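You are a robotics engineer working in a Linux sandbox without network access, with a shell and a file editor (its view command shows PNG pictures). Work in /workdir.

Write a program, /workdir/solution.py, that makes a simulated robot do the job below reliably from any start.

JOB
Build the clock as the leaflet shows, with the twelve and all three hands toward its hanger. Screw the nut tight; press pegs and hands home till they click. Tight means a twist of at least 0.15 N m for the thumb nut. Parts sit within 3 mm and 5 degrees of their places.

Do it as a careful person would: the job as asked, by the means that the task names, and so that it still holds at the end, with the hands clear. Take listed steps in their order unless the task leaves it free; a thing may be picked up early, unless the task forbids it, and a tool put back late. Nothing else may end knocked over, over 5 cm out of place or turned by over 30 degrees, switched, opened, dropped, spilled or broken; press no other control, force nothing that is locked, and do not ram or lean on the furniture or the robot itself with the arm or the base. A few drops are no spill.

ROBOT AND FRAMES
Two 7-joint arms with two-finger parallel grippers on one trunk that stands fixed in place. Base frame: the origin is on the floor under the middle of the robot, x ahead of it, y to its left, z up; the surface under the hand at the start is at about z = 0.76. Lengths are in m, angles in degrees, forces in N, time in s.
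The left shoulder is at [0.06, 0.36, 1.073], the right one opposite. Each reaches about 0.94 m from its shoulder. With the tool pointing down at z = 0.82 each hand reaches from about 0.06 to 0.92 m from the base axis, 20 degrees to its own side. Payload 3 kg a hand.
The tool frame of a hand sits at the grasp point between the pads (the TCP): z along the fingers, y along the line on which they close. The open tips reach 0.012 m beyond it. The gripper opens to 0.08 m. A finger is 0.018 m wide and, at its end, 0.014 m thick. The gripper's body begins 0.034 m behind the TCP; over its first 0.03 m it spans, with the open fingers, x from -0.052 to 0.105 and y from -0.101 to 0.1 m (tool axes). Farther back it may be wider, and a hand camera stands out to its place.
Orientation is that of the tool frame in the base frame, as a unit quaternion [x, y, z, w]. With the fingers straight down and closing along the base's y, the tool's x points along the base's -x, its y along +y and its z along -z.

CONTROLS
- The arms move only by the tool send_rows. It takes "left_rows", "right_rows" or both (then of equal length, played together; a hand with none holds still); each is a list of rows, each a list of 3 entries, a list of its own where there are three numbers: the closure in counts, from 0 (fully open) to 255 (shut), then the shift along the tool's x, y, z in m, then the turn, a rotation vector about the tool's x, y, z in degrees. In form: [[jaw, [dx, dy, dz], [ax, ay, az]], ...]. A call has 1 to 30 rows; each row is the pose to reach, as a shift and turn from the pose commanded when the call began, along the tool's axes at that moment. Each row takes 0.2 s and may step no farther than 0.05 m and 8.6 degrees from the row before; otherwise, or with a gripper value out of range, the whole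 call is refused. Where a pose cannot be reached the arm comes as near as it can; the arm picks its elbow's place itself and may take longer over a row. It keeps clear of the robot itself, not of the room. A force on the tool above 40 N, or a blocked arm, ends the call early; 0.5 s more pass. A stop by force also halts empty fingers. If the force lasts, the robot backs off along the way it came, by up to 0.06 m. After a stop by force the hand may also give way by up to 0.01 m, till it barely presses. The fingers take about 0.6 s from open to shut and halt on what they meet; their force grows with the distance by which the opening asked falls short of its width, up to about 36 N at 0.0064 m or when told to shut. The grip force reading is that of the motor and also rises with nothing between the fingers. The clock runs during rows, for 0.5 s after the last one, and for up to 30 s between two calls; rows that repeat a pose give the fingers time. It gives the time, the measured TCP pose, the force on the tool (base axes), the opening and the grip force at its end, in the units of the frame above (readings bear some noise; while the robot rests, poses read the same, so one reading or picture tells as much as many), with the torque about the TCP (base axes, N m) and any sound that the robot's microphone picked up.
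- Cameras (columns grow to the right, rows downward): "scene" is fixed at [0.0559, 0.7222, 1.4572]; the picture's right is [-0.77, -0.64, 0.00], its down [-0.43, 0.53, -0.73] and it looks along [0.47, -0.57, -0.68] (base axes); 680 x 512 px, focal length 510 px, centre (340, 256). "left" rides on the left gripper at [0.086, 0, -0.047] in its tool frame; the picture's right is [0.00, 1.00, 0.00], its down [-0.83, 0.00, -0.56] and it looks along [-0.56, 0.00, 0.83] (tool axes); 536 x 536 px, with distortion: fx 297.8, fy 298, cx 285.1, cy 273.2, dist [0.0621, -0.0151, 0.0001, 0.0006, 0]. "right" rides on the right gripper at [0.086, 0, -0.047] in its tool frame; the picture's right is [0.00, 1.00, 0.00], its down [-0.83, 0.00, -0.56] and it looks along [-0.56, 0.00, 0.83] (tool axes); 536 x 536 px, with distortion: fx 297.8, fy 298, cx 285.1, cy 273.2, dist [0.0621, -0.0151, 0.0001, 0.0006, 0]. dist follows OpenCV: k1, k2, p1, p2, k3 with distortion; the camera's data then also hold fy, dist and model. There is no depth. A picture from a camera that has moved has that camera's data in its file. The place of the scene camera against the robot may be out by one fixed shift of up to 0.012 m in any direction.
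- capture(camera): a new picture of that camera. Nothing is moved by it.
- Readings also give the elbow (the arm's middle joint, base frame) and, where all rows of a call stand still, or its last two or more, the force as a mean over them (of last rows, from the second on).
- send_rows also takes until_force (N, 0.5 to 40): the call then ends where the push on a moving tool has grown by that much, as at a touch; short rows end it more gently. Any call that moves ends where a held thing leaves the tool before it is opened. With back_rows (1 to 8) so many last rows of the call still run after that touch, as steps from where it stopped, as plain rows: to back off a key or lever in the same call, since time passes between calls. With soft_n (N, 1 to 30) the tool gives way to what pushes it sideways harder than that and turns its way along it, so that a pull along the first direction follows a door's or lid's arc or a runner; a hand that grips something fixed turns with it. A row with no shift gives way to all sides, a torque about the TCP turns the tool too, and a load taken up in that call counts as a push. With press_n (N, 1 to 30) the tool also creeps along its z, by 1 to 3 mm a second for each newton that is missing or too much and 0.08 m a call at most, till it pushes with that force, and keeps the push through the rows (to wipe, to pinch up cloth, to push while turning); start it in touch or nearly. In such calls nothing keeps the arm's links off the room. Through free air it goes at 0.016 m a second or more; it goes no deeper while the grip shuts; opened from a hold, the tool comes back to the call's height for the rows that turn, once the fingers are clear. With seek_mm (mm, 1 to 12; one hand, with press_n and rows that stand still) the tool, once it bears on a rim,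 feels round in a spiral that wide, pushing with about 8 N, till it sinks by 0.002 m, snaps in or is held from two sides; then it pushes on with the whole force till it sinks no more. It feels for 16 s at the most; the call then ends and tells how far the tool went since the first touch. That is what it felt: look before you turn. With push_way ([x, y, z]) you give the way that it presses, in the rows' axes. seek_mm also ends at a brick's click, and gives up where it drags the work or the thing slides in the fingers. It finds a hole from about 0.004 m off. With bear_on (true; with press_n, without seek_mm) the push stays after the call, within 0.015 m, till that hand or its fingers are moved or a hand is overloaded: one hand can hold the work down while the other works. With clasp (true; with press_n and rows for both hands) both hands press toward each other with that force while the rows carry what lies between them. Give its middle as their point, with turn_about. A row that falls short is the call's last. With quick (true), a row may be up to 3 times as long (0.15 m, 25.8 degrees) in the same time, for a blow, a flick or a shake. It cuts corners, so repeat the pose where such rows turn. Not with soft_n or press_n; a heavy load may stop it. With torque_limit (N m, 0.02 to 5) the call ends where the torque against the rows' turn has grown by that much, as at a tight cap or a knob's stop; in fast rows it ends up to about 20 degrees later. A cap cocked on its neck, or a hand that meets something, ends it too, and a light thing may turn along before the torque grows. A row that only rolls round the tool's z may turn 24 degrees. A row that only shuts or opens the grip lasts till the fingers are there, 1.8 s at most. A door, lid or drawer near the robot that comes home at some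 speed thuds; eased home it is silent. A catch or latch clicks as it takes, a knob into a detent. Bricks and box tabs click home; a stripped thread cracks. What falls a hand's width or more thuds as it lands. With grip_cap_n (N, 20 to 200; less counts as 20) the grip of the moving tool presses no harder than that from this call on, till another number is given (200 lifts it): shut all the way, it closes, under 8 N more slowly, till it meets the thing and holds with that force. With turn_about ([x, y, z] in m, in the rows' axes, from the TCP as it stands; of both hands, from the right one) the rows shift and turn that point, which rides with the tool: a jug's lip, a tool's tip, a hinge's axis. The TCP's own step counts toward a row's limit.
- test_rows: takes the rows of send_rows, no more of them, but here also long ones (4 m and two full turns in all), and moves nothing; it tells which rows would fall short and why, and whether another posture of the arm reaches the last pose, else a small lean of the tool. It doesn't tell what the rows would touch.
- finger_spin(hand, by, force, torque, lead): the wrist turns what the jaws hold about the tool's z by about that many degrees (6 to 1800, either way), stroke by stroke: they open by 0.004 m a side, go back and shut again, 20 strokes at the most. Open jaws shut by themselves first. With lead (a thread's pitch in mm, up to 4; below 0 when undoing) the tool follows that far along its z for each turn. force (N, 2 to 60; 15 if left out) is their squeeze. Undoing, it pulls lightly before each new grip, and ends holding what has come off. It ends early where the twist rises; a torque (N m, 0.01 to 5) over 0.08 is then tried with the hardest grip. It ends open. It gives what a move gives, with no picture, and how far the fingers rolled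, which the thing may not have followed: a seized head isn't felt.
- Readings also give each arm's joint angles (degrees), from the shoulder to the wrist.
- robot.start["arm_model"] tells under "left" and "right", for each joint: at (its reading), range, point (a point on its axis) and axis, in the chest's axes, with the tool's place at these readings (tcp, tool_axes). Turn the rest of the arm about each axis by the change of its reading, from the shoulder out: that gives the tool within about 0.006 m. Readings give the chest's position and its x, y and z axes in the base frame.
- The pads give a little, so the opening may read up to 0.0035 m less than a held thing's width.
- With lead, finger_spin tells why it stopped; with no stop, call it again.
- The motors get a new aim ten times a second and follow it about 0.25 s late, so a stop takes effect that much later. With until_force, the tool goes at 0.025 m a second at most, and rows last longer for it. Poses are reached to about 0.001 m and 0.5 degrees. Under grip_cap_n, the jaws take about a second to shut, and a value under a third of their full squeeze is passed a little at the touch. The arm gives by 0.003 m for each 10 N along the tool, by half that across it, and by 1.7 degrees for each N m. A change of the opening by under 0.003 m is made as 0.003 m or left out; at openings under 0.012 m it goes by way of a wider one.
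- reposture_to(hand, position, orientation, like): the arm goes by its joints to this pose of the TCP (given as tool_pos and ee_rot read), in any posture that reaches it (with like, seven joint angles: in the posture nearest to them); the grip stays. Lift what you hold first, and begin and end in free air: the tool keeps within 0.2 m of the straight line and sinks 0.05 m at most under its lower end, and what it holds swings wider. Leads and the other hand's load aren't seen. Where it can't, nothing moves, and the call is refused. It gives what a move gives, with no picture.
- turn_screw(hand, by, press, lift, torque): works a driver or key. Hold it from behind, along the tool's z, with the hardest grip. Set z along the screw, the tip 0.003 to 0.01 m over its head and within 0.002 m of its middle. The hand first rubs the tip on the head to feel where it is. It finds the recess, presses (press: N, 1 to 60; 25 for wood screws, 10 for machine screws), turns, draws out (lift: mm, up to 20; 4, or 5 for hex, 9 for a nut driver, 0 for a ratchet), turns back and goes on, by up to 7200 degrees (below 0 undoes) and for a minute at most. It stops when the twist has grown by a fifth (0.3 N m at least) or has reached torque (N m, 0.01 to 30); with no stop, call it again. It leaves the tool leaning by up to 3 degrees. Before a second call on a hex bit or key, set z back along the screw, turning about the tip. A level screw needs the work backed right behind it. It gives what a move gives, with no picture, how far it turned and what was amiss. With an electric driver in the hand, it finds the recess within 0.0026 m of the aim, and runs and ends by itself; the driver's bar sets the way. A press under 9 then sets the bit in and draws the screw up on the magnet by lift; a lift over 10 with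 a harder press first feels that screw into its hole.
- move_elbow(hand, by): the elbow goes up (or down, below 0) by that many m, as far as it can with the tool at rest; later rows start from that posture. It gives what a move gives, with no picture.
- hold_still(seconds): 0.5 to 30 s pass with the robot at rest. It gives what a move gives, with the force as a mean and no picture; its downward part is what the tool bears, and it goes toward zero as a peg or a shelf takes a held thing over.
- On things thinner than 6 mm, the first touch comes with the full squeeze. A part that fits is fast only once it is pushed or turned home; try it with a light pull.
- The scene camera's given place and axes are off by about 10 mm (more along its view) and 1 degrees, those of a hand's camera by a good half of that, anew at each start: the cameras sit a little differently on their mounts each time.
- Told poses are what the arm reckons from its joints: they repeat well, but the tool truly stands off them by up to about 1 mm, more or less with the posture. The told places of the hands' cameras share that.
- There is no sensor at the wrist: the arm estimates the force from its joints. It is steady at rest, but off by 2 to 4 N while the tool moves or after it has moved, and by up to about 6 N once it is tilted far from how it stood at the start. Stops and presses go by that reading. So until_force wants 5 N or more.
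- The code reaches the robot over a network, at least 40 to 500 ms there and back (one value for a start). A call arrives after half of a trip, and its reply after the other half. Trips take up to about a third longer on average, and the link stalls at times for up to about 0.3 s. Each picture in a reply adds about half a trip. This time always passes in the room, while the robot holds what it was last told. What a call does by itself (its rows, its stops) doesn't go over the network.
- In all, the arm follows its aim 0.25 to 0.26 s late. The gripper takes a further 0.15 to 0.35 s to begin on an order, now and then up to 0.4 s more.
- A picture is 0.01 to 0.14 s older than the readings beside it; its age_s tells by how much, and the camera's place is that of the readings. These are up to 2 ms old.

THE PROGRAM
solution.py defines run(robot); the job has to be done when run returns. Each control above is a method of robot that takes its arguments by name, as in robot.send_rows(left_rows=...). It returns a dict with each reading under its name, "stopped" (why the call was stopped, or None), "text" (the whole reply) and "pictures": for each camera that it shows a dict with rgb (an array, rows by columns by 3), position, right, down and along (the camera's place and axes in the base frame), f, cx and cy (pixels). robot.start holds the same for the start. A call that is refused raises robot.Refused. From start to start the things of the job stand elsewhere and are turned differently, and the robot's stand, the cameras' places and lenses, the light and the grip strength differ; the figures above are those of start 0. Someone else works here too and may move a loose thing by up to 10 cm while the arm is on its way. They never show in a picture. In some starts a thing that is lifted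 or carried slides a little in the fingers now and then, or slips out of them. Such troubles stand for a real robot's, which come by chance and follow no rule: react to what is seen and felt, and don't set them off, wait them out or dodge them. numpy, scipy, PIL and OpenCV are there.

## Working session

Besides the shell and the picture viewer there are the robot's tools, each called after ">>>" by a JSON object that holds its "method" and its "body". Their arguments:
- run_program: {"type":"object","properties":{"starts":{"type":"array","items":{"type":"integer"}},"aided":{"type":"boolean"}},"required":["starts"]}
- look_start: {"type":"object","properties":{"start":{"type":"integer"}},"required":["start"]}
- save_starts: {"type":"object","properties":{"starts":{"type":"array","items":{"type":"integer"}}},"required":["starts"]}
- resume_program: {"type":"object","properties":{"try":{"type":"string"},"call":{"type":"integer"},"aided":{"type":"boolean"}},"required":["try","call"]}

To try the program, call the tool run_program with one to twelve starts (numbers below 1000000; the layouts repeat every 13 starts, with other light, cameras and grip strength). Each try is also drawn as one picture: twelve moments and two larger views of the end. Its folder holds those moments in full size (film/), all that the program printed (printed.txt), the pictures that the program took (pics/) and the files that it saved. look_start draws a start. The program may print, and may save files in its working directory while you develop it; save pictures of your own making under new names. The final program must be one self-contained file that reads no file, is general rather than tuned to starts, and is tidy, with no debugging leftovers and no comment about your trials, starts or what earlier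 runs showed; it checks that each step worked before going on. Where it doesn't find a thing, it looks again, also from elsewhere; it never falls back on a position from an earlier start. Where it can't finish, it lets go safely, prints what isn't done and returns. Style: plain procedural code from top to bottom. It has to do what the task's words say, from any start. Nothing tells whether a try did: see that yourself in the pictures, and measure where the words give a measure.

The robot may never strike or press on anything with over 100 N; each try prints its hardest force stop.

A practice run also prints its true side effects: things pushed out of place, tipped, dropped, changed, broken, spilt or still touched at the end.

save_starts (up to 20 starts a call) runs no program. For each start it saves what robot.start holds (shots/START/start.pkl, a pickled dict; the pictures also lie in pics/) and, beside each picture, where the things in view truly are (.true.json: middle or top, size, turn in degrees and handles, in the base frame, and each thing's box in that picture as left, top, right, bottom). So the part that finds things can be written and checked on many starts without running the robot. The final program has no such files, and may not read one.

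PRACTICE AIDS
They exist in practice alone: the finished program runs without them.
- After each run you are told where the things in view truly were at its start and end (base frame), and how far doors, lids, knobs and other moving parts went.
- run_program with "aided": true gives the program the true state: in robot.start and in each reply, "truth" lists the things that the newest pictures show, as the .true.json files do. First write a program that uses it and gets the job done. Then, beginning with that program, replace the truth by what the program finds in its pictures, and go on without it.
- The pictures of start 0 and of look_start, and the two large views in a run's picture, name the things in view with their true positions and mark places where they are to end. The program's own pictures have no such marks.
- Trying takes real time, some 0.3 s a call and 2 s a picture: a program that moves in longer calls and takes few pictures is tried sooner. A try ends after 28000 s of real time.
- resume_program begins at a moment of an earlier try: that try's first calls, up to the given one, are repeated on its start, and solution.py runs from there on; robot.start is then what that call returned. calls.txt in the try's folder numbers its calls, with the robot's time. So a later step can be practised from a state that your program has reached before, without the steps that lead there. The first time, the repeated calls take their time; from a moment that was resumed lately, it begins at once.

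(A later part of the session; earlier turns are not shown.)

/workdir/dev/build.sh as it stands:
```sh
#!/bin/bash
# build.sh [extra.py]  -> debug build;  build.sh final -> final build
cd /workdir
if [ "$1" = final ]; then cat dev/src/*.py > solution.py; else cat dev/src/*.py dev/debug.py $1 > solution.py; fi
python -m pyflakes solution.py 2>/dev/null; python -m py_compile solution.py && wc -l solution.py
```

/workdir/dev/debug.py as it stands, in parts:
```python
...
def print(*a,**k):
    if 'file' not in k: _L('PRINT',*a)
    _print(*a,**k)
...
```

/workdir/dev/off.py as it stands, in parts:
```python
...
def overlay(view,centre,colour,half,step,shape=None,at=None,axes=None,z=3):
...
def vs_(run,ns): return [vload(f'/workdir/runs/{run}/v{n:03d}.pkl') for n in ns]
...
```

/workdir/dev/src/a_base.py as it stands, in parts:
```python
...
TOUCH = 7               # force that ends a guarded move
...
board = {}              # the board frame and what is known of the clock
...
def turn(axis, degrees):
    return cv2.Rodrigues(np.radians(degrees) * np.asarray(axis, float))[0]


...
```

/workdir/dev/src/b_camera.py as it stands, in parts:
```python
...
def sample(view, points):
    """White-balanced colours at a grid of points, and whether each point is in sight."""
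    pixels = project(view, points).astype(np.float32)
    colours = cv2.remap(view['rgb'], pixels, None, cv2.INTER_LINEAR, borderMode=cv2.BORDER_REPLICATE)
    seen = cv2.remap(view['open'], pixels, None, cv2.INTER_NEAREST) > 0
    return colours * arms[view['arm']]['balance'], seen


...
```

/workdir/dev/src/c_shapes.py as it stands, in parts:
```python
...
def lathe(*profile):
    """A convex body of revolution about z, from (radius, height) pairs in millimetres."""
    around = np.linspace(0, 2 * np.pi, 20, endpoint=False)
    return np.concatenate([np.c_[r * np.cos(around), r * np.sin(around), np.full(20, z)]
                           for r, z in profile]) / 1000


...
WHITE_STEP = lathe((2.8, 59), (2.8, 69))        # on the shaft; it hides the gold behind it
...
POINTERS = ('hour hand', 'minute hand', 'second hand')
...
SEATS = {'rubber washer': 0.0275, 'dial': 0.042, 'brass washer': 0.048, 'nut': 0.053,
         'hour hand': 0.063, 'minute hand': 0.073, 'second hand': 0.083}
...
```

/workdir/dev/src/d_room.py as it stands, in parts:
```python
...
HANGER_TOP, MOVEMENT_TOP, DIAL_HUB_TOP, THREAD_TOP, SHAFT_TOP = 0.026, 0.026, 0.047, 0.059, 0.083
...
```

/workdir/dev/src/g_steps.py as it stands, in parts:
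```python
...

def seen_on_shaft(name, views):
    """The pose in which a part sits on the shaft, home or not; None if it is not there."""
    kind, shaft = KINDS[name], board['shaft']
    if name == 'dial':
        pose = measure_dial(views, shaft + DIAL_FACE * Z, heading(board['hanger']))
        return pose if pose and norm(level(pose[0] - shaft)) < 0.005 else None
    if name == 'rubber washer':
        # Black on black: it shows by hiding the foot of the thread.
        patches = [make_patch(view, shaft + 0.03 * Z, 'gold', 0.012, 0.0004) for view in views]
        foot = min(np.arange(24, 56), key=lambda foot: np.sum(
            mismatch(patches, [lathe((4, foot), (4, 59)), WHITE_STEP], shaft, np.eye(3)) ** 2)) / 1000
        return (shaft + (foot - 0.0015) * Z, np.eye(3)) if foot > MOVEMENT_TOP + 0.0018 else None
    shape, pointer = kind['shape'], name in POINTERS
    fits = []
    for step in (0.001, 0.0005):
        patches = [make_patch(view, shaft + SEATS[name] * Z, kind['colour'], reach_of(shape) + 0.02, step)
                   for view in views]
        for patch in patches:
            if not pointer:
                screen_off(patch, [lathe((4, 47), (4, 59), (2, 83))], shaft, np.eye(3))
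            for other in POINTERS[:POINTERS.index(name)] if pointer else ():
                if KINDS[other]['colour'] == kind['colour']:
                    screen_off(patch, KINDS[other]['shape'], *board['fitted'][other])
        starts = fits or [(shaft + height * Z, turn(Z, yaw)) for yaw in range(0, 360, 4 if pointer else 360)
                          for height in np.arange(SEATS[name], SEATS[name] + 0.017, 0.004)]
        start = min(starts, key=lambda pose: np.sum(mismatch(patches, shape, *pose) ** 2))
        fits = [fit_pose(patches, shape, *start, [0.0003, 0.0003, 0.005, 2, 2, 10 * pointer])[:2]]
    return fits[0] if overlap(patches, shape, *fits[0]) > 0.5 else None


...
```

>>> {"method": "run_program", "body": {"starts": [2,5,6,9], "aided": true}}

```text
start 2: the program ran to its end; ended at 639 s after 306 calls; force stops 0; side effects: none; picture: runs/023_start2/film.png
truly, at the start (base frame, m): rubber washer middle [0.645, -0.32, 0.779], turned -90.0 degrees; clock dial middle [0.621, 0.331, 0.778], turned -178.0 degrees; brass washer middle [0.585, -0.32, 0.779], turned -90.0 degrees; thumb nut middle [0.535, -0.277, 0.773], turned 80.0 degrees; gold hour peg middle [0.53, -0.201, 0.776], turned 52.0 degrees; gold hour peg middle [0.775, -0.329, 0.767], turned 66.0 degrees; red hour peg middle [0.63, -0.153, 0.781], turned -90.0 degrees; gold hour peg middle [0.586, -0.197, 0.781], turned -90.0 degrees; gold hour peg middle [0.696, -0.264, 0.776], turned -69.0 degrees; red hour peg middle [0.524, -0.321, 0.776], turned 127.0 degrees; gold hour peg middle [0.63, -0.197, 0.781], turned -90.0 degrees; gold hour peg middle [0.424, -0.002, 0.776], turned 144.0 degrees; red hour peg middle [0.773, -0.244, 0.767], turned 35.0 degrees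; gold hour peg middle [0.675, -0.37, 0.776], turned 154.0 degrees; gold hour peg middle [0.609, 0.166, 0.776], turned 12.0 degrees; red hour peg middle [0.788, -0.137, 0.767], turned -8.0 degrees
truly, at the end (base frame, m): rubber washer middle [0.57, 0.05, 0.796], turned -109.0 degrees; clock dial middle [0.621, 0.331, 0.778], turned -178.0 degrees; brass washer middle [0.585, -0.32, 0.779], turned -90.0 degrees; thumb nut middle [0.535, -0.277, 0.773], turned 80.0 degrees; gold hour peg middle [0.53, -0.201, 0.776], turned 52.0 degrees; gold hour peg middle [0.775, -0.329, 0.767], turned 66.0 degrees; red hour peg middle [0.63, -0.153, 0.781], turned -90.0 degrees; gold hour peg middle [0.586, -0.197, 0.781], turned -90.0 degrees; gold hour peg middle [0.696, -0.264, 0.776], turned -69.0 degrees; red hour peg middle [0.524, -0.321, 0.776], turned 127.0 degrees; gold hour peg middle [0.63, -0.197, 0.781], turned -90.0 degrees; gold hour peg middle [0.474, -0.047, 0.776], turned -156.0 degrees; red hour peg middle [0.773, -0.244, 0.767], turned 35.0 degrees; gold hour peg middle [0.675, -0.37, 0.776], turned 154.0 degrees; gold hour peg middle [0.609, 0.166, 0.776], turned 12.0 degrees; red hour peg middle [0.788, -0.137, 0.767], turned -8.0 degrees
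Setback: the rubber washer is not on the shaft.
Setback: no rubber washer is in sight.
Setback: no rubber washer is in sight.
Setback: no rubber washer is in sight.
Setback: no rubber washer is in sight.
Not done: rubber washer, dial, brass washer, nut, peg 12, peg 3, peg 6, peg 9, peg 1, peg 2, peg 4, peg 5, peg 7, peg 8, peg 10, peg 11, hour hand, minute hand, second hand.

start 5: the program ran to its end; ended at 618 s after 277 calls; force stops 0; side effects: none; picture: runs/023_start5/film.png
truly, at the start (base frame, m): rubber washer middle [0.645, -0.27, 0.779], turned -90.0 degrees; clock dial middle [0.625, 0.335, 0.778], turned 50.0 degrees; brass washer middle [0.585, -0.27, 0.779], turned -90.0 degrees; thumb nut middle [0.588, -0.415, 0.764], turned -21.0 degrees; gold hour peg middle [0.411, 0.114, 0.767], turned 128.0 degrees; gold hour peg middle [0.759, -0.171, 0.767], turned -8.0 degrees; red hour peg middle [0.534, -0.158, 0.776], turned -2.0 degrees; gold hour peg middle [0.431, -0.19, 0.776], turned 14.0 degrees; gold hour peg middle [0.537, -0.267, 0.776], turned -110.0 degrees; red hour peg middle [0.722, -0.269, 0.776], turned 7.0 degrees; gold hour peg middle [0.538, -0.129, 0.776], turned 58.0 degrees; gold hour peg middle [0.586, -0.103, 0.781], turned -90.0 degrees; red hour peg middle [0.728, 0.062, 0.776], turned 55.0 degrees; gold hour peg middle [0.61, -0.229, 0.776], turned 17.0 degrees; gold hour peg middle [0.425, -0.075, 0.776], turned -42.0 degrees; red hour peg middle [0.795, -0.303, 0.767], turned -58.0 degrees
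truly, at the end (base frame, m): rubber washer middle [0.569, 0.1, 0.796], turned -25.0 degrees; clock dial middle [0.625, 0.335, 0.778], turned 50.0 degrees; brass washer middle [0.585, -0.27, 0.779], turned -90.0 degrees; thumb nut middle [0.588, -0.415, 0.764], turned -21.0 degrees; gold hour peg middle [0.411, 0.114, 0.767], turned 128.0 degrees; gold hour peg middle [0.759, -0.171, 0.767], turned -8.0 degrees; red hour peg middle [0.533, -0.162, 0.776], turned -102.0 degrees; gold hour peg middle [0.431, -0.194, 0.776], turned -85.0 degrees; gold hour peg middle [0.533, -0.266, 0.776], turned 163.0 degrees; red hour peg middle [0.722, -0.273, 0.776], turned -94.0 degrees; gold hour peg middle [0.535, -0.127, 0.776], turned 143.0 degrees; gold hour peg middle [0.586, -0.103, 0.781], turned -90.0 degrees; red hour peg middle [0.725, 0.065, 0.776], turned 138.0 degrees; gold hour peg middle [0.61, -0.233, 0.776], turned -83.0 degrees; gold hour peg middle [0.471, 0.001, 0.776], turned -138.0 degrees; red hour peg middle [0.795, -0.303, 0.767], turned -58.0 degrees
Setback: the rubber washer is not on the shaft.
Setback: no rubber washer is in sight.
Setback: no rubber washer is in sight.
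Setback: no rubber washer is in sight.
Setback: the rubber washer cannot be gripped where it lies.
Not done: rubber washer, dial, brass washer, nut, peg 12, peg 3, peg 6, peg 9, peg 1, peg 2, peg 4, peg 5, peg 7, peg 8, peg 10, peg 11, hour hand, minute hand, second hand.

start 6: the program ran to its end; ended at 581 s after 301 calls; force stops 0; side effects: none; picture: runs/023_start6/film.png
truly, at the start (base frame, m): rubber washer middle [0.645, -0.27, 0.779], turned -90.0 degrees; clock dial middle [0.638, 0.389, 0.778], turned -101.0 degrees; brass washer middle [0.585, -0.27, 0.779], turned -90.0 degrees; thumb nut middle [0.674, -0.36, 0.764], turned 114.0 degrees; gold hour peg middle [0.542, -0.139, 0.776], turned 168.0 degrees; gold hour peg middle [0.78, -0.216, 0.767], turned -3.0 degrees; red hour peg middle [0.63, -0.103, 0.781], turned -90.0 degrees; gold hour peg middle [0.586, -0.147, 0.781], turned -90.0 degrees; gold hour peg middle [0.536, -0.215, 0.776], turned -175.0 degrees; red hour peg middle [0.488, -0.276, 0.776], turned 180.0 degrees; gold hour peg middle [0.63, -0.147, 0.781], turned -90.0 degrees; gold hour peg middle [0.467, -0.136, 0.776], turned -164.0 degrees; red hour peg middle [0.729, 0.124, 0.776], turned 167.0 degrees; gold hour peg middle [0.568, -0.37, 0.767], turned 20.0 degrees; gold hour peg middle [0.63, -0.059, 0.781], turned -90.0 degrees; red hour peg middle [0.771, -0.079, 0.767], turned 145.0 degrees
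truly, at the end (base frame, m): clock dial middle [0.638, 0.389, 0.778], turned -101.0 degrees; brass washer middle [0.585, -0.27, 0.779], turned -90.0 degrees; thumb nut middle [0.674, -0.36, 0.764], turned 114.0 degrees; gold hour peg middle [0.543, -0.142, 0.776], turned -79.0 degrees; gold hour peg middle [0.78, -0.216, 0.767], turned -3.0 degrees; red hour peg middle [0.63, -0.103, 0.781], turned -90.0 degrees; gold hour peg middle [0.586, -0.147, 0.781], turned -90.0 degrees; gold hour peg middle [0.537, -0.218, 0.776], turned -75.0 degrees; red hour peg middle [0.489, -0.28, 0.776], turned -80.0 degrees; gold hour peg middle [0.63, -0.147, 0.781], turned -90.0 degrees; gold hour peg middle [0.468, -0.14, 0.776], turned -64.0 degrees; red hour peg middle [0.729, 0.12, 0.776], turned -93.0 degrees; gold hour peg middle [0.568, -0.37, 0.767], turned 20.0 degrees; gold hour peg middle [0.63, -0.059, 0.781], turned -90.0 degrees; hour hand middle [0.505, -0.061, 0.773], turned 180.0 degrees; minute hand middle [0.505, -0.181, 0.773], turned 180.0 degrees
Setback: the rubber washer is not on the shaft.
Setback: no rubber washer is in sight.
Setback: no rubber washer is in sight.
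Setback: no rubber washer is in sight.
Setback: no rubber washer is in sight.
Not done: rubber washer, dial, brass washer, nut, peg 12, peg 3, peg 6, peg 9, peg 1, peg 2, peg 4, peg 5, peg 7, peg 8, peg 10, peg 11, hour hand, minute hand, second hand.

start 9: the program ran to its end; ended at 613 s after 312 calls; force stops 0; side effects: none; picture: runs/023_start9/film.png
truly, at the start (base frame, m): rubber washer middle [0.645, -0.27, 0.779], turned -90.0 degrees; clock dial middle [0.625, 0.335, 0.778], turned 50.0 degrees; brass washer middle [0.585, -0.27, 0.779], turned -90.0 degrees; thumb nut middle [0.488, -0.294, 0.773], turned 88.0 degrees; gold hour peg middle [0.434, 0.151, 0.776], turned 90.0 degrees; gold hour peg middle [0.736, 0.105, 0.776], turned -67.0 degrees; red hour peg middle [0.548, -0.151, 0.776], turned -130.0 degrees; gold hour peg middle [0.586, -0.147, 0.781], turned -90.0 degrees; gold hour peg middle [0.714, -0.193, 0.776], turned -85.0 degrees; red hour peg middle [0.705, -0.281, 0.776], turned 18.0 degrees; gold hour peg middle [0.47, -0.15, 0.776], turned 168.0 degrees; gold hour peg middle [0.406, 0.078, 0.767], turned 75.0 degrees; red hour peg middle [0.769, -0.13, 0.767], turned -126.0 degrees; gold hour peg middle [0.569, -0.233, 0.776], turned -178.0 degrees; gold hour peg middle [0.657, -0.029, 0.776], turned -91.0 degrees; red hour peg middle [0.785, -0.063, 0.767], turned 105.0 degrees
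truly, at the end (base frame, m): rubber washer middle [0.57, 0.098, 0.796], turned -77.0 degrees; clock dial middle [0.625, 0.335, 0.778], turned 50.0 degrees; brass washer middle [0.585, -0.27, 0.779], turned -90.0 degrees; thumb nut middle [0.488, -0.294, 0.773], turned 88.0 degrees; gold hour peg middle [0.429, 0.151, 0.776], turned 166.0 degrees; gold hour peg middle [0.732, 0.103, 0.776], turned -150.0 degrees; red hour peg middle [0.551, -0.152, 0.776], turned -22.0 degrees; gold hour peg middle [0.586, -0.147, 0.781], turned -90.0 degrees; gold hour peg middle [0.71, -0.194, 0.776], turned -167.0 degrees; red hour peg middle [0.705, -0.285, 0.776], turned -79.0 degrees; gold hour peg middle [0.47, -0.154, 0.776], turned -98.0 degrees; gold hour peg middle [0.465, 0.0, 0.776], turned 139.0 degrees; red hour peg middle [0.769, -0.13, 0.767], turned -126.0 degrees; gold hour peg middle [0.57, -0.237, 0.776], turned -82.0 degrees; gold hour peg middle [0.653, -0.03, 0.776], turned -172.0 degrees; red hour peg middle [0.785, -0.063, 0.767], turned 105.0 degrees
Setback: the rubber washer is not on the shaft.
Setback: no rubber washer is in sight.
Setback: no rubber washer is in sight.
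Setback: no rubber washer is in sight.
Setback: no rubber washer is in sight.
Not done: rubber washer, dial, brass washer, nut, peg 12, peg 3, peg 6, peg 9, peg 1, peg 2, peg 4, peg 5, peg 7, peg 8, peg 10, peg 11, hour hand, minute hand, second hand.
```

```bash
cd /workdir; grep -h -m1 "seen_on_shaft" runs/023_*/log.txt runs/021_*/log.txt| cut -c1-100; cat > /tmp/a.py <<'E'
import sys,re; sys.path.insert(0,'/workdir/dev')
from sv import *
ims=[]
for run in ('023_start2','023_start5','023_start9'):
    L=open(f'runs/{run}/log.txt').read(); n=int(re.search(r'seen_on_shaft v(\d+)',L).group(1))
    V=vs_(run,(n-3,n-2,n-1,n))
    for v in V[1:]:
        ims.append(overlay(v,board['shaft']+0.03*Z,'gold',0.03,0.0004,[lathe((4,29),(4,59)),WHITE_STEP],board['shaft'],np.eye(3),z=2))
cv2.imwrite('/tmp/o.png',np.vstack([np.hstack(ims[:5]),np.hstack(ims[4:9])]))
E
python /tmp/a.py
```

```text
[83 126s 143w] seen_on_shaft v27 0.0c None
[82 130s 143w] seen_on_shaft v27 0.0c None
[78 108s 138w] seen_on_shaft v24 0.0c None
[89 130s 167w] seen_on_shaft v26 0.0c None
[131 294s 368w] seen_on_shaft v47 0.0c rubber washer b[-60.9, 225.1, 26.6] up1.00 hd-180.0 err[-0.6,
[88 171s 211w] seen_on_shaft v28 0.0c rubber washer b[-60.2, 224.9, 26.4] up1.00 hd-180.0 err[-0.2, 
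[66 104s 134w] seen_on_shaft v24 0.0c rubber washer b[-56.7, 225.2, 26.6] up1.00 hd-180.0 err[0.3, 0
[79 147s 190w] seen_on_shaft v26 0.0c rubber washer b[-60.7, 224.2, 27.5] up1.00 hd-180.0 err[-1.2, 
```

View /tmp/o.png

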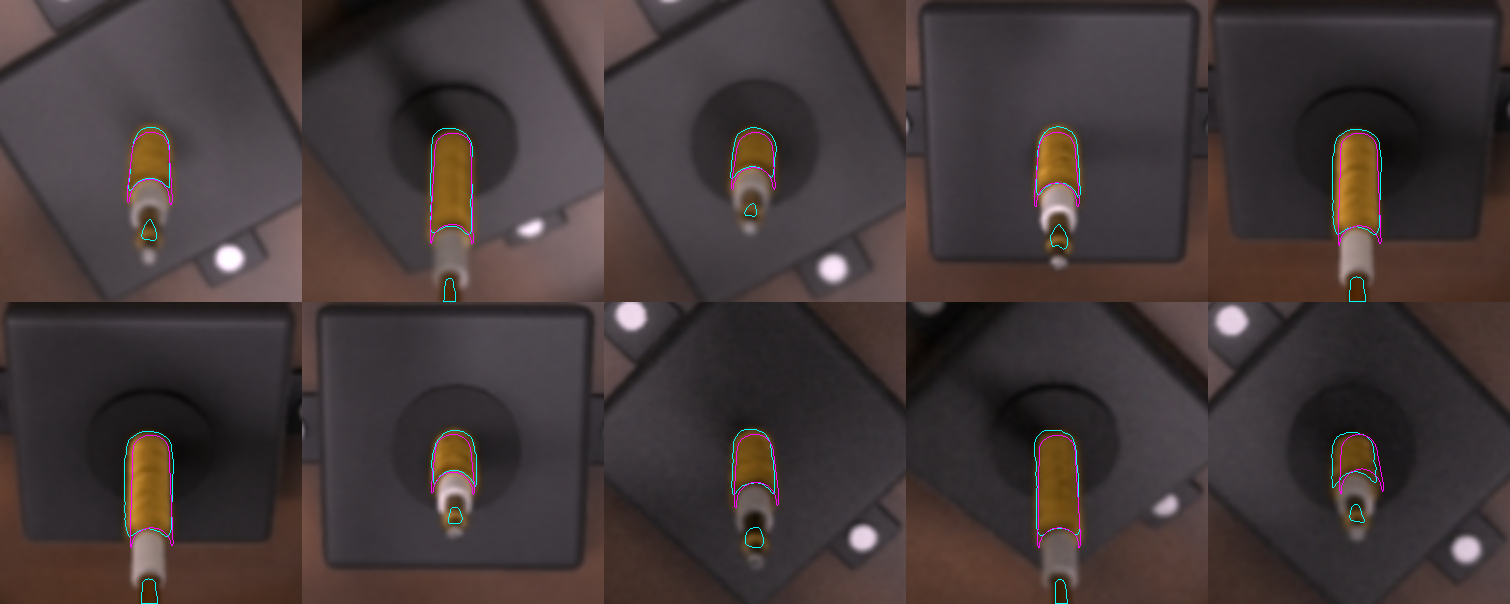

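```bash
cd /workdir; python - <<'E'
import sys; sys.path.insert(0,'dev'); from ed import *
s=open('dev/src/g_steps.py').read()
a=s.index("        # Black on black"); b=s.index("    shape, pointer = kind['shape'], name in POINTERS")
s=s[:a]+"""        centre = max((shaft + rise * Z for rise in np.arange(SEATS[name], THREAD_TOP + 0.004, 0.004)),
                     key=lambda centre: darker_disc(views[-1], centre))
        return (centre, np.eye(3)) if darker_disc(views[-1], centre) > 0.05 else None
"""+s[b:]
s=s.replace('''def seen_on_shaft(''','''def darker_disc(view, centre):
    """How sharply the rubber washer's rim shows round a point, black on black as it is."""
    ways = np.array([turn(Z, bearing) @ X for bearing in range(0, 360, 6)])
    colours, _ = sample(view, centre + ways[:, None] * np.array([[0.0075], [0.011], [0.015], [0.0185]]))
    steps = np.diff(np.log(colours.sum(-1) + 10))
    return np.median(steps[:, 1] - (steps[:, 0] + steps[:, 2]) / 2)


def seen_on_shaft(''')
open('dev/src/g_steps.py','w').write(s)
E
cat > /tmp/a.py <<'E'
import sys,re; sys.path.insert(0,'/workdir/dev')
from sv import *
for run in ('023_start2','023_start5','023_start6','023_start9','021_start0','021_start3','021_start7','021_start8'):
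    L=open(f'runs/{run}/log.txt').read(); n=int(re.search(r'seen_on_shaft v(\d+)',L).group(1))
    V=vs_(run,(n-2,n-1,n))
    f=lambda v:[round(float(darker_disc(v,board['shaft']+r*Z)),2) for r in np.arange(.0275,.063,.004)]
    print(run,'without',max(f(V[0])),'slant',f(V[1])[:3],'steep',f(V[2]))
E
python /tmp/a.py; sed -n '/take_stock/,/seen_on_shaft/p' runs/023_start5/log.txt | sed 's/^\[[^]]*\] //' | cut -c1-150 | head -32
```

```text
023_start2 without 0.01 slant [0.27, 0.2, -0.02] steep [0.34, 0.34, 0.24, 0.09, -0.09, -0.07, -0.02, 0.06, 0.07]
023_start5 without 0.01 slant [0.1, 0.11, -0.01] steep [0.22, 0.22, 0.19, 0.15, -0.04, -0.01, -0.0, -0.03, 0.01]
023_start6 without 0.04 slant [0.29, 0.18, 0.05] steep [0.27, 0.3, 0.31, 0.26, 0.15, 0.04, -0.06, 0.05, 0.06]
023_start9 without 0.05 slant [0.2, 0.12, 0.01] steep [0.27, 0.26, 0.18, 0.15, -0.02, -0.09, 0.04, 0.07, 0.12]
021_start0 without 0.05 slant [0.05, 0.04, 0.05] steep [0.11, 0.11, 0.1, 0.1, 0.04, 0.07, 0.04, 0.02, 0.03]
021_start3 without 0.01 slant [0.07, 0.06, 0.02] steep [0.28, 0.27, 0.22, 0.17, -0.03, 0.07, 0.02, 0.02, -0.0]
021_start7 without 0.07 slant [0.06, -0.02, -0.07] steep [0.1, 0.1, 0.05, 0.02, -0.02, -0.02, 0.04, 0.06, 0.1]
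021_start8 without 0.01 slant [0.1, 0.07, 0.02] steep [0.07, 0.09, 0.1, 0.07, 0.06, 0.08, 0.08, 0.08, 0.02]
attempt v18 15.5c ==== take_stock None True
plan_grip v18 0.2c right shift c6.4 [90, 0, 0] b[-204.2, 46.6, 16.5] w0.014 o0.022
look_again v19 0.1c gold peg b[-204.2, 44.7, 6.6] up0.00 hd129.9 err[-0.9, -0.3, -0.5] true yaw48 tilt90 q0.94 n1
plan_grip v19 0.1c right shift c7.8 [130, 0, 0] b[-204.2, 44.7, 13.8] w0.014 o0.022
look_again v20 0.2c gold peg b[-204.2, 44.8, 5.5] up-0.00 hd130.0 err[-1.0, -0.2, -1.6] true yaw48 tilt90 q0.94 n2
plan_grip v20 0.0c right shift c7.1 [130, 0, 0] b[-204.2, 44.8, 14.0] w0.014 o0.022
look_again v21 0.3c gold peg b[-203.9, 44.7, 7.3] up-0.00 hd132.0 err[-0.8, -0.4, 0.2] true yaw48 tilt90 q0.93 n3
plan_grip v21 0.0c right shift c6.5 [132, 0, 0] b[-203.9, 44.7, 14.5] w0.014 o0.022
pick_up v21 0.0c right shift gap 0.0129
    send_rows right {'until_force': 7} [0.4767, 0.0017, 0.7835] F [-2.2, -0.4, -0.4] gap 0.0129 ["stopped in row 4 (right hand): the force on the tool
put_down v21 0.1c right None
attempt v21 1.1c ==== secure_edge_pegs None True
plan_grip v21 1.8c right fit c0.3 [120, 0, 0] b[15.8, -146.9, 18.3] w0.026 o0.034
look_again v22 0.2c rubber washer b[16.0, -145.5, 11.0] up1.00 hd37.8 err[-0.9, -0.9, 1.0] true yaw0 tilt0 q0.96 n1
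plan_grip v22 0.7c right fit c0.2 [120, 0, 0] b[16.0, -145.5, 19.0] w0.026 o0.034
look_again v23 0.6c rubber washer b[16.2, -145.3, 11.3] up1.00 hd67.2 err[-0.7, -0.8, 1.2] true yaw0 tilt0 q0.94 n2
plan_grip v23 0.6c right fit c0.1 [120, 0, 0] b[16.2, -145.3, 19.3] w0.026 o0.034
pick_up v23 0.0c right fit gap 0.024
  prior right hold[0.0, 0.0, 8.0] ax[ 0.  0. -1.] rubber washer b[-62.7, 223.5, 107.9] up1.00 hd74.6 err[0.0, 0.0, -0.1] true yaw65 tilt5
see_load v24 0.0c right hold[-0.2, -0.3, 6.4] ax[-0.02  0.   -1.  ] rubber washer b[-63.0, 223.8, 109.6] up1.00 hd2.8 err[-0.2, 0.3, 1.5] true yaw65 t
locate_shaft v25 0.0c True [0.5693 0.0994 0.7691]
locate_shaft v27 0.0c True [0.5694 0.0996 0.769 ]
seen_on_shaft v27 0.0c None
```

```bash
cd /workdir; python - <<'E'
import sys; sys.path.insert(0,'dev'); from ed import *
sub('g_steps',"""        centre = max((shaft + rise * Z for rise in np.arange(SEATS[name], THREAD_TOP + 0.004, 0.004)),
                     key=lambda centre: darker_disc(views[-1], centre))
        return (centre, np.eye(3)) if darker_disc(views[-1], centre) > 0.05 else None
""","""        centre = shaft + SEATS[name] * Z
        return (centre, np.eye(3)) if sum(darker_disc(view, centre) for view in views) > 0.07 else None
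""")
E
cat > /tmp/a.py <<'E'
import sys,re; sys.path.insert(0,'/workdir/dev')
from sv import *
for run in ('023_start2','023_start5','023_start6','023_start9','021_start0','021_start3','021_start7','021_start8'):
    L=open(f'runs/{run}/log.txt').read(); n=int(re.search(r'seen_on_shaft v(\d+)',L).group(1))
    V=vs_(run,(n-2,n-1,n))
    print([round(float(darker_disc(v,board['shaft']+.0275*Z)),3) for v in V],end=' ')
E
python /tmp/a.py; dev/build.sh
```

```text
[-0.019, 0.269, 0.339] [-0.009, 0.098, 0.221] [-0.026, 0.287, 0.272] [-0.01, 0.205, 0.275] [-0.011, 0.05, 0.11] [-0.003, 0.068, 0.283] [-0.004, 0.065, 0.102] [-0.009, 0.098, 0.068] 2023 solution.py
```

>>> {"method": "run_program", "body": {"starts": [2,5,6,12], "aided": true}}

```text
start 2: the program ran to its end; ended at 1218 s after 647 calls; force stops 0; side effects: none; picture: runs/024_start2/film.png
truly, at the start (base frame, m): rubber washer middle [0.645, -0.32, 0.779], turned -90.0 degrees; clock dial middle [0.621, 0.331, 0.778], turned -178.0 degrees; brass washer middle [0.585, -0.32, 0.779], turned -90.0 degrees; thumb nut middle [0.535, -0.277, 0.773], turned 80.0 degrees; gold hour peg middle [0.53, -0.201, 0.776], turned 52.0 degrees; gold hour peg middle [0.775, -0.329, 0.767], turned 66.0 degrees; red hour peg middle [0.63, -0.153, 0.781], turned -90.0 degrees; gold hour peg middle [0.586, -0.197, 0.781], turned -90.0 degrees; gold hour peg middle [0.696, -0.264, 0.776], turned -69.0 degrees; red hour peg middle [0.524, -0.321, 0.776], turned 127.0 degrees; gold hour peg middle [0.63, -0.197, 0.781], turned -90.0 degrees; gold hour peg middle [0.424, -0.002, 0.776], turned 144.0 degrees; red hour peg middle [0.773, -0.244, 0.767], turned 35.0 degrees; gold hour peg middle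 [0.675, -0.37, 0.776], turned 154.0 degrees; gold hour peg middle [0.609, 0.166, 0.776], turned 12.0 degrees; red hour peg middle [0.788, -0.137, 0.767], turned -8.0 degrees
truly, at the end (base frame, m): clock dial middle [0.57, 0.049, 0.807], turned -91.0 degrees; thumb nut middle [0.57, 0.049, 0.822], turned -166.0 degrees; gold hour peg middle [0.486, -0.167, 0.776], turned 49.0 degrees; gold hour peg middle [0.507, 0.014, 0.808], turned -30.0 degrees; red hour peg middle [0.642, 0.048, 0.808], turned -59.0 degrees; gold hour peg middle [0.533, -0.013, 0.808], turned -29.0 degrees; gold hour peg middle [0.615, -0.271, 0.776], turned -76.0 degrees; red hour peg middle [0.569, -0.023, 0.808], turned -151.0 degrees; gold hour peg middle [0.605, -0.014, 0.808], turned -106.0 degrees; gold hour peg middle [0.632, 0.012, 0.809], turned 135.0 degrees; red hour peg middle [0.571, 0.121, 0.808], turned -105.0 degrees; gold hour peg middle [0.676, -0.371, 0.776], turned 163.0 degrees; gold hour peg middle [0.609, 0.166, 0.776], turned 12.0 degrees; red hour peg middle [0.498, 0.05, 0.808], turned 123.0 degrees; hour hand middle [0.441, 0.112, 0.773], turned -151.0 degrees; minute hand middle [0.442, -0.248, 0.773], turned -173.0 degrees
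Setback: the gold peg does not stand in the hole of the 2.
Setback: the peg of the 4 does not click.
Setback: the peg of the 4 does not click.
Setback: the gold peg does not stand in the hole of the 5.
Setback: the gold peg is not where it was.
Setback: the right arm cannot go there: it found no way there; nothing moved.
Setback: the right arm cannot go there: it found no way there; nothing moved.
Setback: the right arm cannot go there: it found no way there; nothing moved.
Setback: the gold peg slipped out of the fingers.
Not done: peg 7, peg 8, peg 10, peg 11, hour hand, minute hand, second hand.

start 5: the program ran to its end; ended at 443 s after 253 calls; force stops 0; side effects: clock peg1 on the floor; picture: runs/024_start5/film.png
truly, at the start (base frame, m): rubber washer middle [0.645, -0.27, 0.779], turned -90.0 degrees; clock dial middle [0.625, 0.335, 0.778], turned 50.0 degrees; brass washer middle [0.585, -0.27, 0.779], turned -90.0 degrees; thumb nut middle [0.588, -0.415, 0.764], turned -21.0 degrees; gold hour peg middle [0.411, 0.114, 0.767], turned 128.0 degrees; gold hour peg middle [0.759, -0.171, 0.767], turned -8.0 degrees; red hour peg middle [0.534, -0.158, 0.776], turned -2.0 degrees; gold hour peg middle [0.431, -0.19, 0.776], turned 14.0 degrees; gold hour peg middle [0.537, -0.267, 0.776], turned -110.0 degrees; red hour peg middle [0.722, -0.269, 0.776], turned 7.0 degrees; gold hour peg middle [0.538, -0.129, 0.776], turned 58.0 degrees; gold hour peg middle [0.586, -0.103, 0.781], turned -90.0 degrees; red hour peg middle [0.728, 0.062, 0.776], turned 55.0 degrees; gold hour peg middle [0.61, -0.229, 0.776], turned 17.0 degrees; gold hour peg middle [0.425, -0.075, 0.776], turned -42.0 degrees; red hour peg middle [0.795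, -0.303, 0.767], turned -58.0 degrees
truly, at the end (base frame, m): clock dial middle [0.57, 0.099, 0.807], turned -91.0 degrees; brass washer middle [0.571, 0.1, 0.817], turned -31.0 degrees; thumb nut middle [0.633, -0.288, 0.773], turned 8.0 degrees; gold hour peg middle [0.368, 0.106, 0.007], turned 42.0 degrees; gold hour peg middle [0.759, -0.171, 0.767], turned -8.0 degrees; red hour peg middle [0.533, -0.162, 0.776], turned -102.0 degrees; gold hour peg middle [0.431, -0.194, 0.776], turned -85.0 degrees; gold hour peg middle [0.533, -0.266, 0.776], turned 163.0 degrees; red hour peg middle [0.722, -0.265, 0.776], turned 86.0 degrees; gold hour peg middle [0.535, -0.126, 0.776], turned 143.0 degrees; gold hour peg middle [0.586, -0.103, 0.781], turned -90.0 degrees; red hour peg middle [0.725, 0.065, 0.776], turned 138.0 degrees; gold hour peg middle [0.609, -0.226, 0.776], turned 97.0 degrees; gold hour peg middle [0.477, 0.007, 0.776], turned 40.0 degrees; red hour peg middle [0.795, -0.303, 0.767], turned -58.0 degrees; hour hand middle [0.447, -0.103, 0.773], turned 175.0 degrees
Setback: the left arm cannot go there: it found no way there; nothing moved.
While clearing the left hand: the left arm cannot go there: it found no way there; nothing moved.
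Setback: the nut slipped out of the fingers.
Setback: the right hand cannot reach the shaft.
Setback: the right hand cannot reach the shaft.
Setback: the right hand cannot reach the shaft.
Setback: the right hand cannot reach the shaft.
Not done: nut, peg 12, peg 3, peg 6, peg 9, peg 1, peg 2, peg 4, peg 5, peg 7, peg 8, peg 10, peg 11, hour hand, minute hand, second hand.

start 6: the program ran to its end; ended at 342 s after 229 calls; force stops 0; side effects: none; picture: runs/024_start6/film.png
truly, at the start (base frame, m): rubber washer middle [0.645, -0.27, 0.779], turned -90.0 degrees; clock dial middle [0.638, 0.389, 0.778], turned -101.0 degrees; brass washer middle [0.585, -0.27, 0.779], turned -90.0 degrees; thumb nut middle [0.674, -0.36, 0.764], turned 114.0 degrees; gold hour peg middle [0.542, -0.139, 0.776], turned 168.0 degrees; gold hour peg middle [0.78, -0.216, 0.767], turned -3.0 degrees; red hour peg middle [0.63, -0.103, 0.781], turned -90.0 degrees; gold hour peg middle [0.586, -0.147, 0.781], turned -90.0 degrees; gold hour peg middle [0.536, -0.215, 0.776], turned -175.0 degrees; red hour peg middle [0.488, -0.276, 0.776], turned 180.0 degrees; gold hour peg middle [0.63, -0.147, 0.781], turned -90.0 degrees; gold hour peg middle [0.467, -0.136, 0.776], turned -164.0 degrees; red hour peg middle [0.729, 0.124, 0.776], turned 167.0 degrees; gold hour peg middle [0.568, -0.37, 0.767], turned 20.0 degrees; gold hour peg middle [0.63, -0.059, 0.781], turned -90.0 degrees; red hour peg middle [0.771, -0.079, 0.767], turned 145.0 degrees
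truly, at the end (base frame, m): clock dial middle [0.569, 0.1, 0.807], turned -90.0 degrees; thumb nut middle [0.675, -0.36, 0.764], turned 121.0 degrees; gold hour peg middle [0.543, -0.143, 0.776], turned -79.0 degrees; red hour peg middle [0.63, -0.103, 0.781], turned -90.0 degrees; gold hour peg middle [0.586, -0.147, 0.781], turned -90.0 degrees; gold hour peg middle [0.537, -0.218, 0.776], turned -75.0 degrees; red hour peg middle [0.489, -0.28, 0.776], turned -80.0 degrees; gold hour peg middle [0.63, -0.147, 0.781], turned -90.0 degrees; gold hour peg middle [0.468, -0.14, 0.776], turned -64.0 degrees; red hour peg middle [0.729, 0.12, 0.776], turned -93.0 degrees; gold hour peg middle [0.568, -0.37, 0.767], turned 20.0 degrees; gold hour peg middle [0.63, -0.059, 0.781], turned -90.0 degrees; red hour peg middle [0.771, -0.079, 0.767], turned 145.0 degrees; hour hand middle [0.505, -0.061, 0.773], turned 180.0 degrees; minute hand middle [0.505, -0.181, 0.773], turned 180.0 degrees; second hand middle [0.495, 0.446, 0.774], turned 180.0 degrees
Setback: the nut slipped out of the fingers.
Setback: the right hand cannot reach the shaft.
Setback: the right hand cannot reach the shaft.
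Setback: the right hand cannot reach the shaft.
Setback: the right hand cannot reach the shaft.
Not done: nut, peg 12, peg 3, peg 6, peg 9, peg 1, peg 2, peg 4, peg 5, peg 7, peg 8, peg 10, peg 11, hour hand, minute hand, second hand.

start 12: the program ran to its end; ended at 101 s after 103 calls; force stops 0; side effects: none; picture: runs/024_start12/film.png
truly, at the start (base frame, m): rubber washer middle [0.545, -0.37, 0.779], turned -90.0 degrees; clock dial middle [0.552, 0.344, 0.778], turned -79.0 degrees; brass washer middle [0.485, -0.37, 0.779], turned -90.0 degrees; thumb nut middle [0.594, -0.343, 0.773], turned 160.0 degrees; gold hour peg middle [0.486, -0.159, 0.781], turned -90.0 degrees; gold hour peg middle [0.606, -0.191, 0.776], turned -8.0 degrees; red hour peg middle [0.346, 0.032, 0.776], turned 125.0 degrees; gold hour peg middle [0.486, -0.247, 0.781], turned -90.0 degrees; gold hour peg middle [0.514, -0.463, 0.767], turned -178.0 degrees; red hour peg middle [0.379, -0.36, 0.776], turned 111.0 degrees; gold hour peg middle [0.328, -0.283, 0.776], turned 93.0 degrees; gold hour peg middle [0.486, -0.203, 0.781], turned -90.0 degrees; red hour peg middle [0.703, -0.193, 0.767], turned 112.0 degrees; gold hour peg middle [0.622, -0.413, 0.776], turned 80.0 degrees; gold hour peg middle [0.53, -0.159, 0.781], turned -90.0 degrees; red hour peg middle [0.635, -0.105, 0.776], turned 12.0 degrees
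truly, at the end (base frame, m): rubber washer middle [0.545, -0.37, 0.779], turned -90.0 degrees; clock dial middle [0.552, 0.344, 0.778], turned -79.0 degrees; brass washer middle [0.485, -0.37, 0.779], turned -90.0 degrees; thumb nut middle [0.594, -0.343, 0.773], turned 160.0 degrees; gold hour peg middle [0.486, -0.159, 0.781], turned -90.0 degrees; gold hour peg middle [0.606, -0.191, 0.776], turned -8.0 degrees; red hour peg middle [0.346, 0.032, 0.776], turned 125.0 degrees; gold hour peg middle [0.486, -0.247, 0.781], turned -90.0 degrees; gold hour peg middle [0.514, -0.463, 0.767], turned -178.0 degrees; red hour peg middle [0.379, -0.36, 0.776], turned 111.0 degrees; gold hour peg middle [0.328, -0.283, 0.776], turned 93.0 degrees; gold hour peg middle [0.486, -0.203, 0.781], turned -90.0 degrees; red hour peg middle [0.703, -0.193, 0.767], turned 112.0 degrees; gold hour peg middle [0.622, -0.413, 0.776], turned 80.0 degrees; gold hour peg middle [0.53, -0.159, 0.781], turned -90.0 degrees; red hour peg middle [0.635, -0.105, 0.776], turned 12.0 degrees
Setback: the left arm cannot go there: it found no way there; nothing moved.
Setback: the left arm cannot go there: it found no way there; nothing moved.
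Setback: the left arm cannot go there: it found no way there; nothing moved.
Setback: the left arm cannot go there: it found no way there; nothing moved.
Setback: the left arm cannot go there: it found no way there; nothing moved.
Not done: finding the parts, securing the pegs at the edge, rubber washer, dial, brass washer, nut, peg 12, peg 3, peg 6, peg 9, peg 1, peg 2, peg 4, peg 5, peg 7, peg 8, peg 10, peg 11, hour hand, minute hand, second hand.
```

```bash
cd /workdir; cat > dev/lg.sh <<'E'
#!/bin/bash
# lg.sh run from_call to_call [width] [exclude-regex]
awk -v a=$2 -v b=$3 '/^\[[0-9]+ /{n=substr($1,2)+0; if(n>=a&&n<=b)print}' /workdir/runs/$1/log.txt | sed -E 's/^\[([0-9]+) [0-9]+s [0-9]+w\]/\1/; s/ [0-9.]+c / /; s/ +/ /g; s/, /,/g; s/; the commanded pose now.*//; s/stopped in row ([0-9]+) \([a-z]+ hand\): the force on the tool changed by as much as was asked/TOUCH r\1/; s/send_rows //; s/.until_force.: /uf/' | grep -Ev "${5:-^$}" | cut -c1-${4:-150}
E
chmod +x dev/lg.sh; grep -E "attempt|PRINT" runs/024_start2/log.txt | sed -E 's/attempt v[0-9]+ [0-9.]+c//' | cut -c1-70 | tr '\n' ' '; echo; dev/lg.sh 024_start2 84 215 170 "plan_grip|look_again v|step_aside"
```

```text
[44 58s 95w]  ==== take_stock None True [60 98s 136w]  ==== secure_edge_pegs None True [83 127s 182w]  ==== fit_washer rubber washer True [105 160s 231w]  ==== fit_dial dial True [131 196s 280w]  ==== fit_washer brass washer True [160 427s 750w]  ==== screw_nut nut True [177 452s 788w]  ==== set_peg 12 True [204 492s 856w]  ==== set_peg 3 True [235 543s 938w]  ==== set_peg 6 True [278 603s 1032w]  ==== set_peg 9 True [310 652s 1105w]  ==== set_peg 1 True [327 676s 1156w] PRINT Setback: the gold peg does not stand in the hol [345 713s 1201w]  ==== set_peg 2 True [376 762s 1297w] PRINT Setback: the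 peg of the 4 does not click. [407 814s 1382w] PRINT Setback: the peg of the 4 does not click. [456 898s 1500w]  ==== set_peg 4 True [483 936s 1566w] PRINT Setback: the gold peg does not stand in the hol [503 976s 1606w]  ==== set_peg 5 True [505 984s 1615w] PRINT Setback: the gold peg is not where it was. [531 1028s 1657w] PRINT Setback: the right arm cannot go there: it fou [564 1080s 1707w] PRINT Setback: the right arm cannot go there: it fou [597 1133s 1763w] PRINT Setback: the right arm cannot go there: it fou [644 1212s 1860w] PRINT Setback: the gold peg slipped out of the finge [645 1213s 1861w]  ==== set_peg 7 False [647 1218s 1865w] PRINT Not done: peg 7, peg 8, peg 10, peg 11, hour h 
85 look_again_at_dial v28 dial b[-10.5,505.9,13.7] up1.00 hd-88.5 err[0.6,-1.0,0.6] true yaw-88 tilt0
88 look_again_at_dial v29 dial b[-10.4,505.7,14.1] up1.00 hd-88.5 err[0.7,-1.2,1.1] true yaw-88 tilt0
92 pick_up v29 left fit gap 0.0415
96 prior left hold[0.0,0.0,11.0] ax[ 0. 0. -1.] dial b[-60.7,224.3,108.8] up1.00 hd-0.3 err[0.3,-1.4,0.8] true yaw0 tilt0
96 see_held_dial v30 left hold[-0.1,0.1,10.8] ax[ 0. 0. -1.] dial b[-60.7,224.4,109.1] up1.00 hd-0.3 err[0.2,-1.2,1.0] true yaw0 tilt0
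99 left {uf6} [0.5708,0.05,0.8226] F [0.8,-0.9,-0.6] gap 0.0415 ["TOUCH r20
105 seen_on_shaft v32 dial b[-59.8,225.0,43.1] up1.00 hd-0.9 err[0.2,-0.6,1.1] true yaw-1 tilt0
105 attempt v32 ==== fit_dial dial True
116 pick_up v35 right fit gap 0.0222
120 prior right hold[0.0,0.0,9.0] ax[ 0. -0. -1.] brass washer b[-60.3,225.2,108.0] up1.00 hd127.3 err[-0.3,-0.4,1.0] true yaw60 tilt0
120 see_load v36 right hold[-0.1,-0.0,8.9] ax[-0.03 -0. -1. ] brass washer b[-60.2,225.2,108.1] up1.00 hd163.0 err[-0.3,-0.5,1.1] true yaw60 tilt0
122 locate_shaft v37 True [0.5707 0.0495 0.7689]
131 seen_on_shaft v39 brass washer b[-60.7,225.3,50.0] up1.00 hd0.2 err[0.3,-0.4,1.9] true yaw60 tilt0
131 attempt v39 ==== fit_washer brass washer True
140 pick_up v41 right fit gap 0.0255
143 prior right hold[0.0,0.0,9.0] ax[ 0. 0. -1.] nut b[-60.2,225.2,108.0] up1.00 hd110.3 err[0.8,-0.5,1.0] true yaw-56 tilt0
143 see_load v42 right hold[-0.1,-0.1,9.0] ax[-0.02 0. -1. ] nut b[-60.1,225.3,108.1] up1.00 hd-109.1 err[0.9,-0.4,1.0] true yaw-56 tilt0
145 locate_shaft v43 True [0.5709 0.0495 0.7692]
148 right {uf6} [0.5717,0.0503,0.8419] F [-2.3,-0.9,0.8] gap 0.0255 ["TOUCH r11
151 right {uf6} [0.5711,0.049,0.8367] F [0.8,-0.8,0.5] gap 0.0255 ["TOUCH r1
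152 finger_spin right {} [0.5723,0.0494,0.8368] F [-0.3,0.2,0.8] gap 0.0394 ['fingers rolled: 1060.0','strokes: 7']
153 finger_spin right {} [0.5734,0.0496,0.8361] F [-0.3,-0.6,0.0] gap 0.0394 ['fingers rolled: 900.0','strokes: 6']
154 finger_spin right {} [0.5722,0.0476,0.8364] F [1.2,-0.6,-0.2] gap 0.0394 ['fingers rolled: 404.0','strokes: 8','stopped: the twist at the wrist rose to the torque ask
160 seen_on_shaft v45 nut b[-60.0,223.6,54.7] up1.00 hd104.4 err[-0.1,-1.0,1.7] true yaw-77 tilt0
160 locate_shaft v45 True [0.5713 0.0478 0.7692]
160 attempt v45 ==== screw_nut nut True
169 pick_up v47 right fit gap 0.0127
171 prior right hold[0.0,0.0,9.0] ax[ 0. -0. -1.] red peg b[11.8,223.2,83.9] up1.00 hd-9.9 err[0.8,0.2,0.4] true yaw30 tilt1
171 see_load v48 right hold[-0.4,-0.1,9.3] ax[ 0.03 -0. -1. ] red peg b[12.2,223.3,83.6] up1.00 hd26.0 err[1.3,0.4,0.1] true yaw30 tilt1
171 track_dial v48 [0.5709 0.0484 0.8068] -1.00
173 right {uf6} [0.6428,0.0472,0.8272] F [-1.1,-1.2,0.8] gap 0.0127 ["TOUCH r5
174 right {'press_n': 22,'seek_mm': 3} [0.6436,0.0474,0.8206] F [-1.5,-1.1,2.2] gap 0.0127 ['the right tool went since the first touch: [0.001,0.0005,-0.0058]','heard: sn
177 peg_stands v49 12 True
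177 attempt v49 ==== set_peg 12 True
186 pick_up v51 right hand over gap 0.0048
189 prior right hold[-16.0,-0.0,7.2] ax[-1. -0. 0.] red peg b[-0.2,-18.7,106.3] up0.70 hd-90.2 err[-0.2,-2.1,0.8] true yaw-22 tilt44
189 see_load v52 right hold[-16.0,-0.0,7.2] ax[-1. -0. 0.] red peg b[-0.2,-18.7,106.3] up0.70 hd-90.2 err[-0.2,-2.1,0.8] true yaw-22 tilt44
196 hand_over v53 right left
198 prior left hold[0.0,0.0,9.0] ax[ 0. 0. -1.] red peg b[-61.4,151.1,83.9] up1.00 hd140.6 err[-1.7,-2.6,-0.6] true yaw-61 tilt2
198 see_load v54 left hold[0.1,0.1,9.0] ax[ 0. 0. -1.] red peg b[-61.2,151.0,83.9] up1.00 hd152.4 err[-1.6,-2.6,-0.6] true yaw-61 tilt2
198 track_dial v54 [0.5706 0.0474 0.8067] -1.05
200 left {uf6} [0.5698,-0.0239,0.8275] F [2.1,0.0,-1.3] gap 0.0128 ["TOUCH r5
201 left {'press_n': 22,'seek_mm': 3} [0.5684,-0.024,0.8181] F [1.5,-0.5,-2.5] gap 0.0128 ['the left tool went since the first touch: [-0.0015,0.0,-0.0092]','heard: snap'
204 peg_stands v55 3 True
204 attempt v55 ==== set_peg 3 True
215 pick_up v57 right hand over gap 0.0048
```

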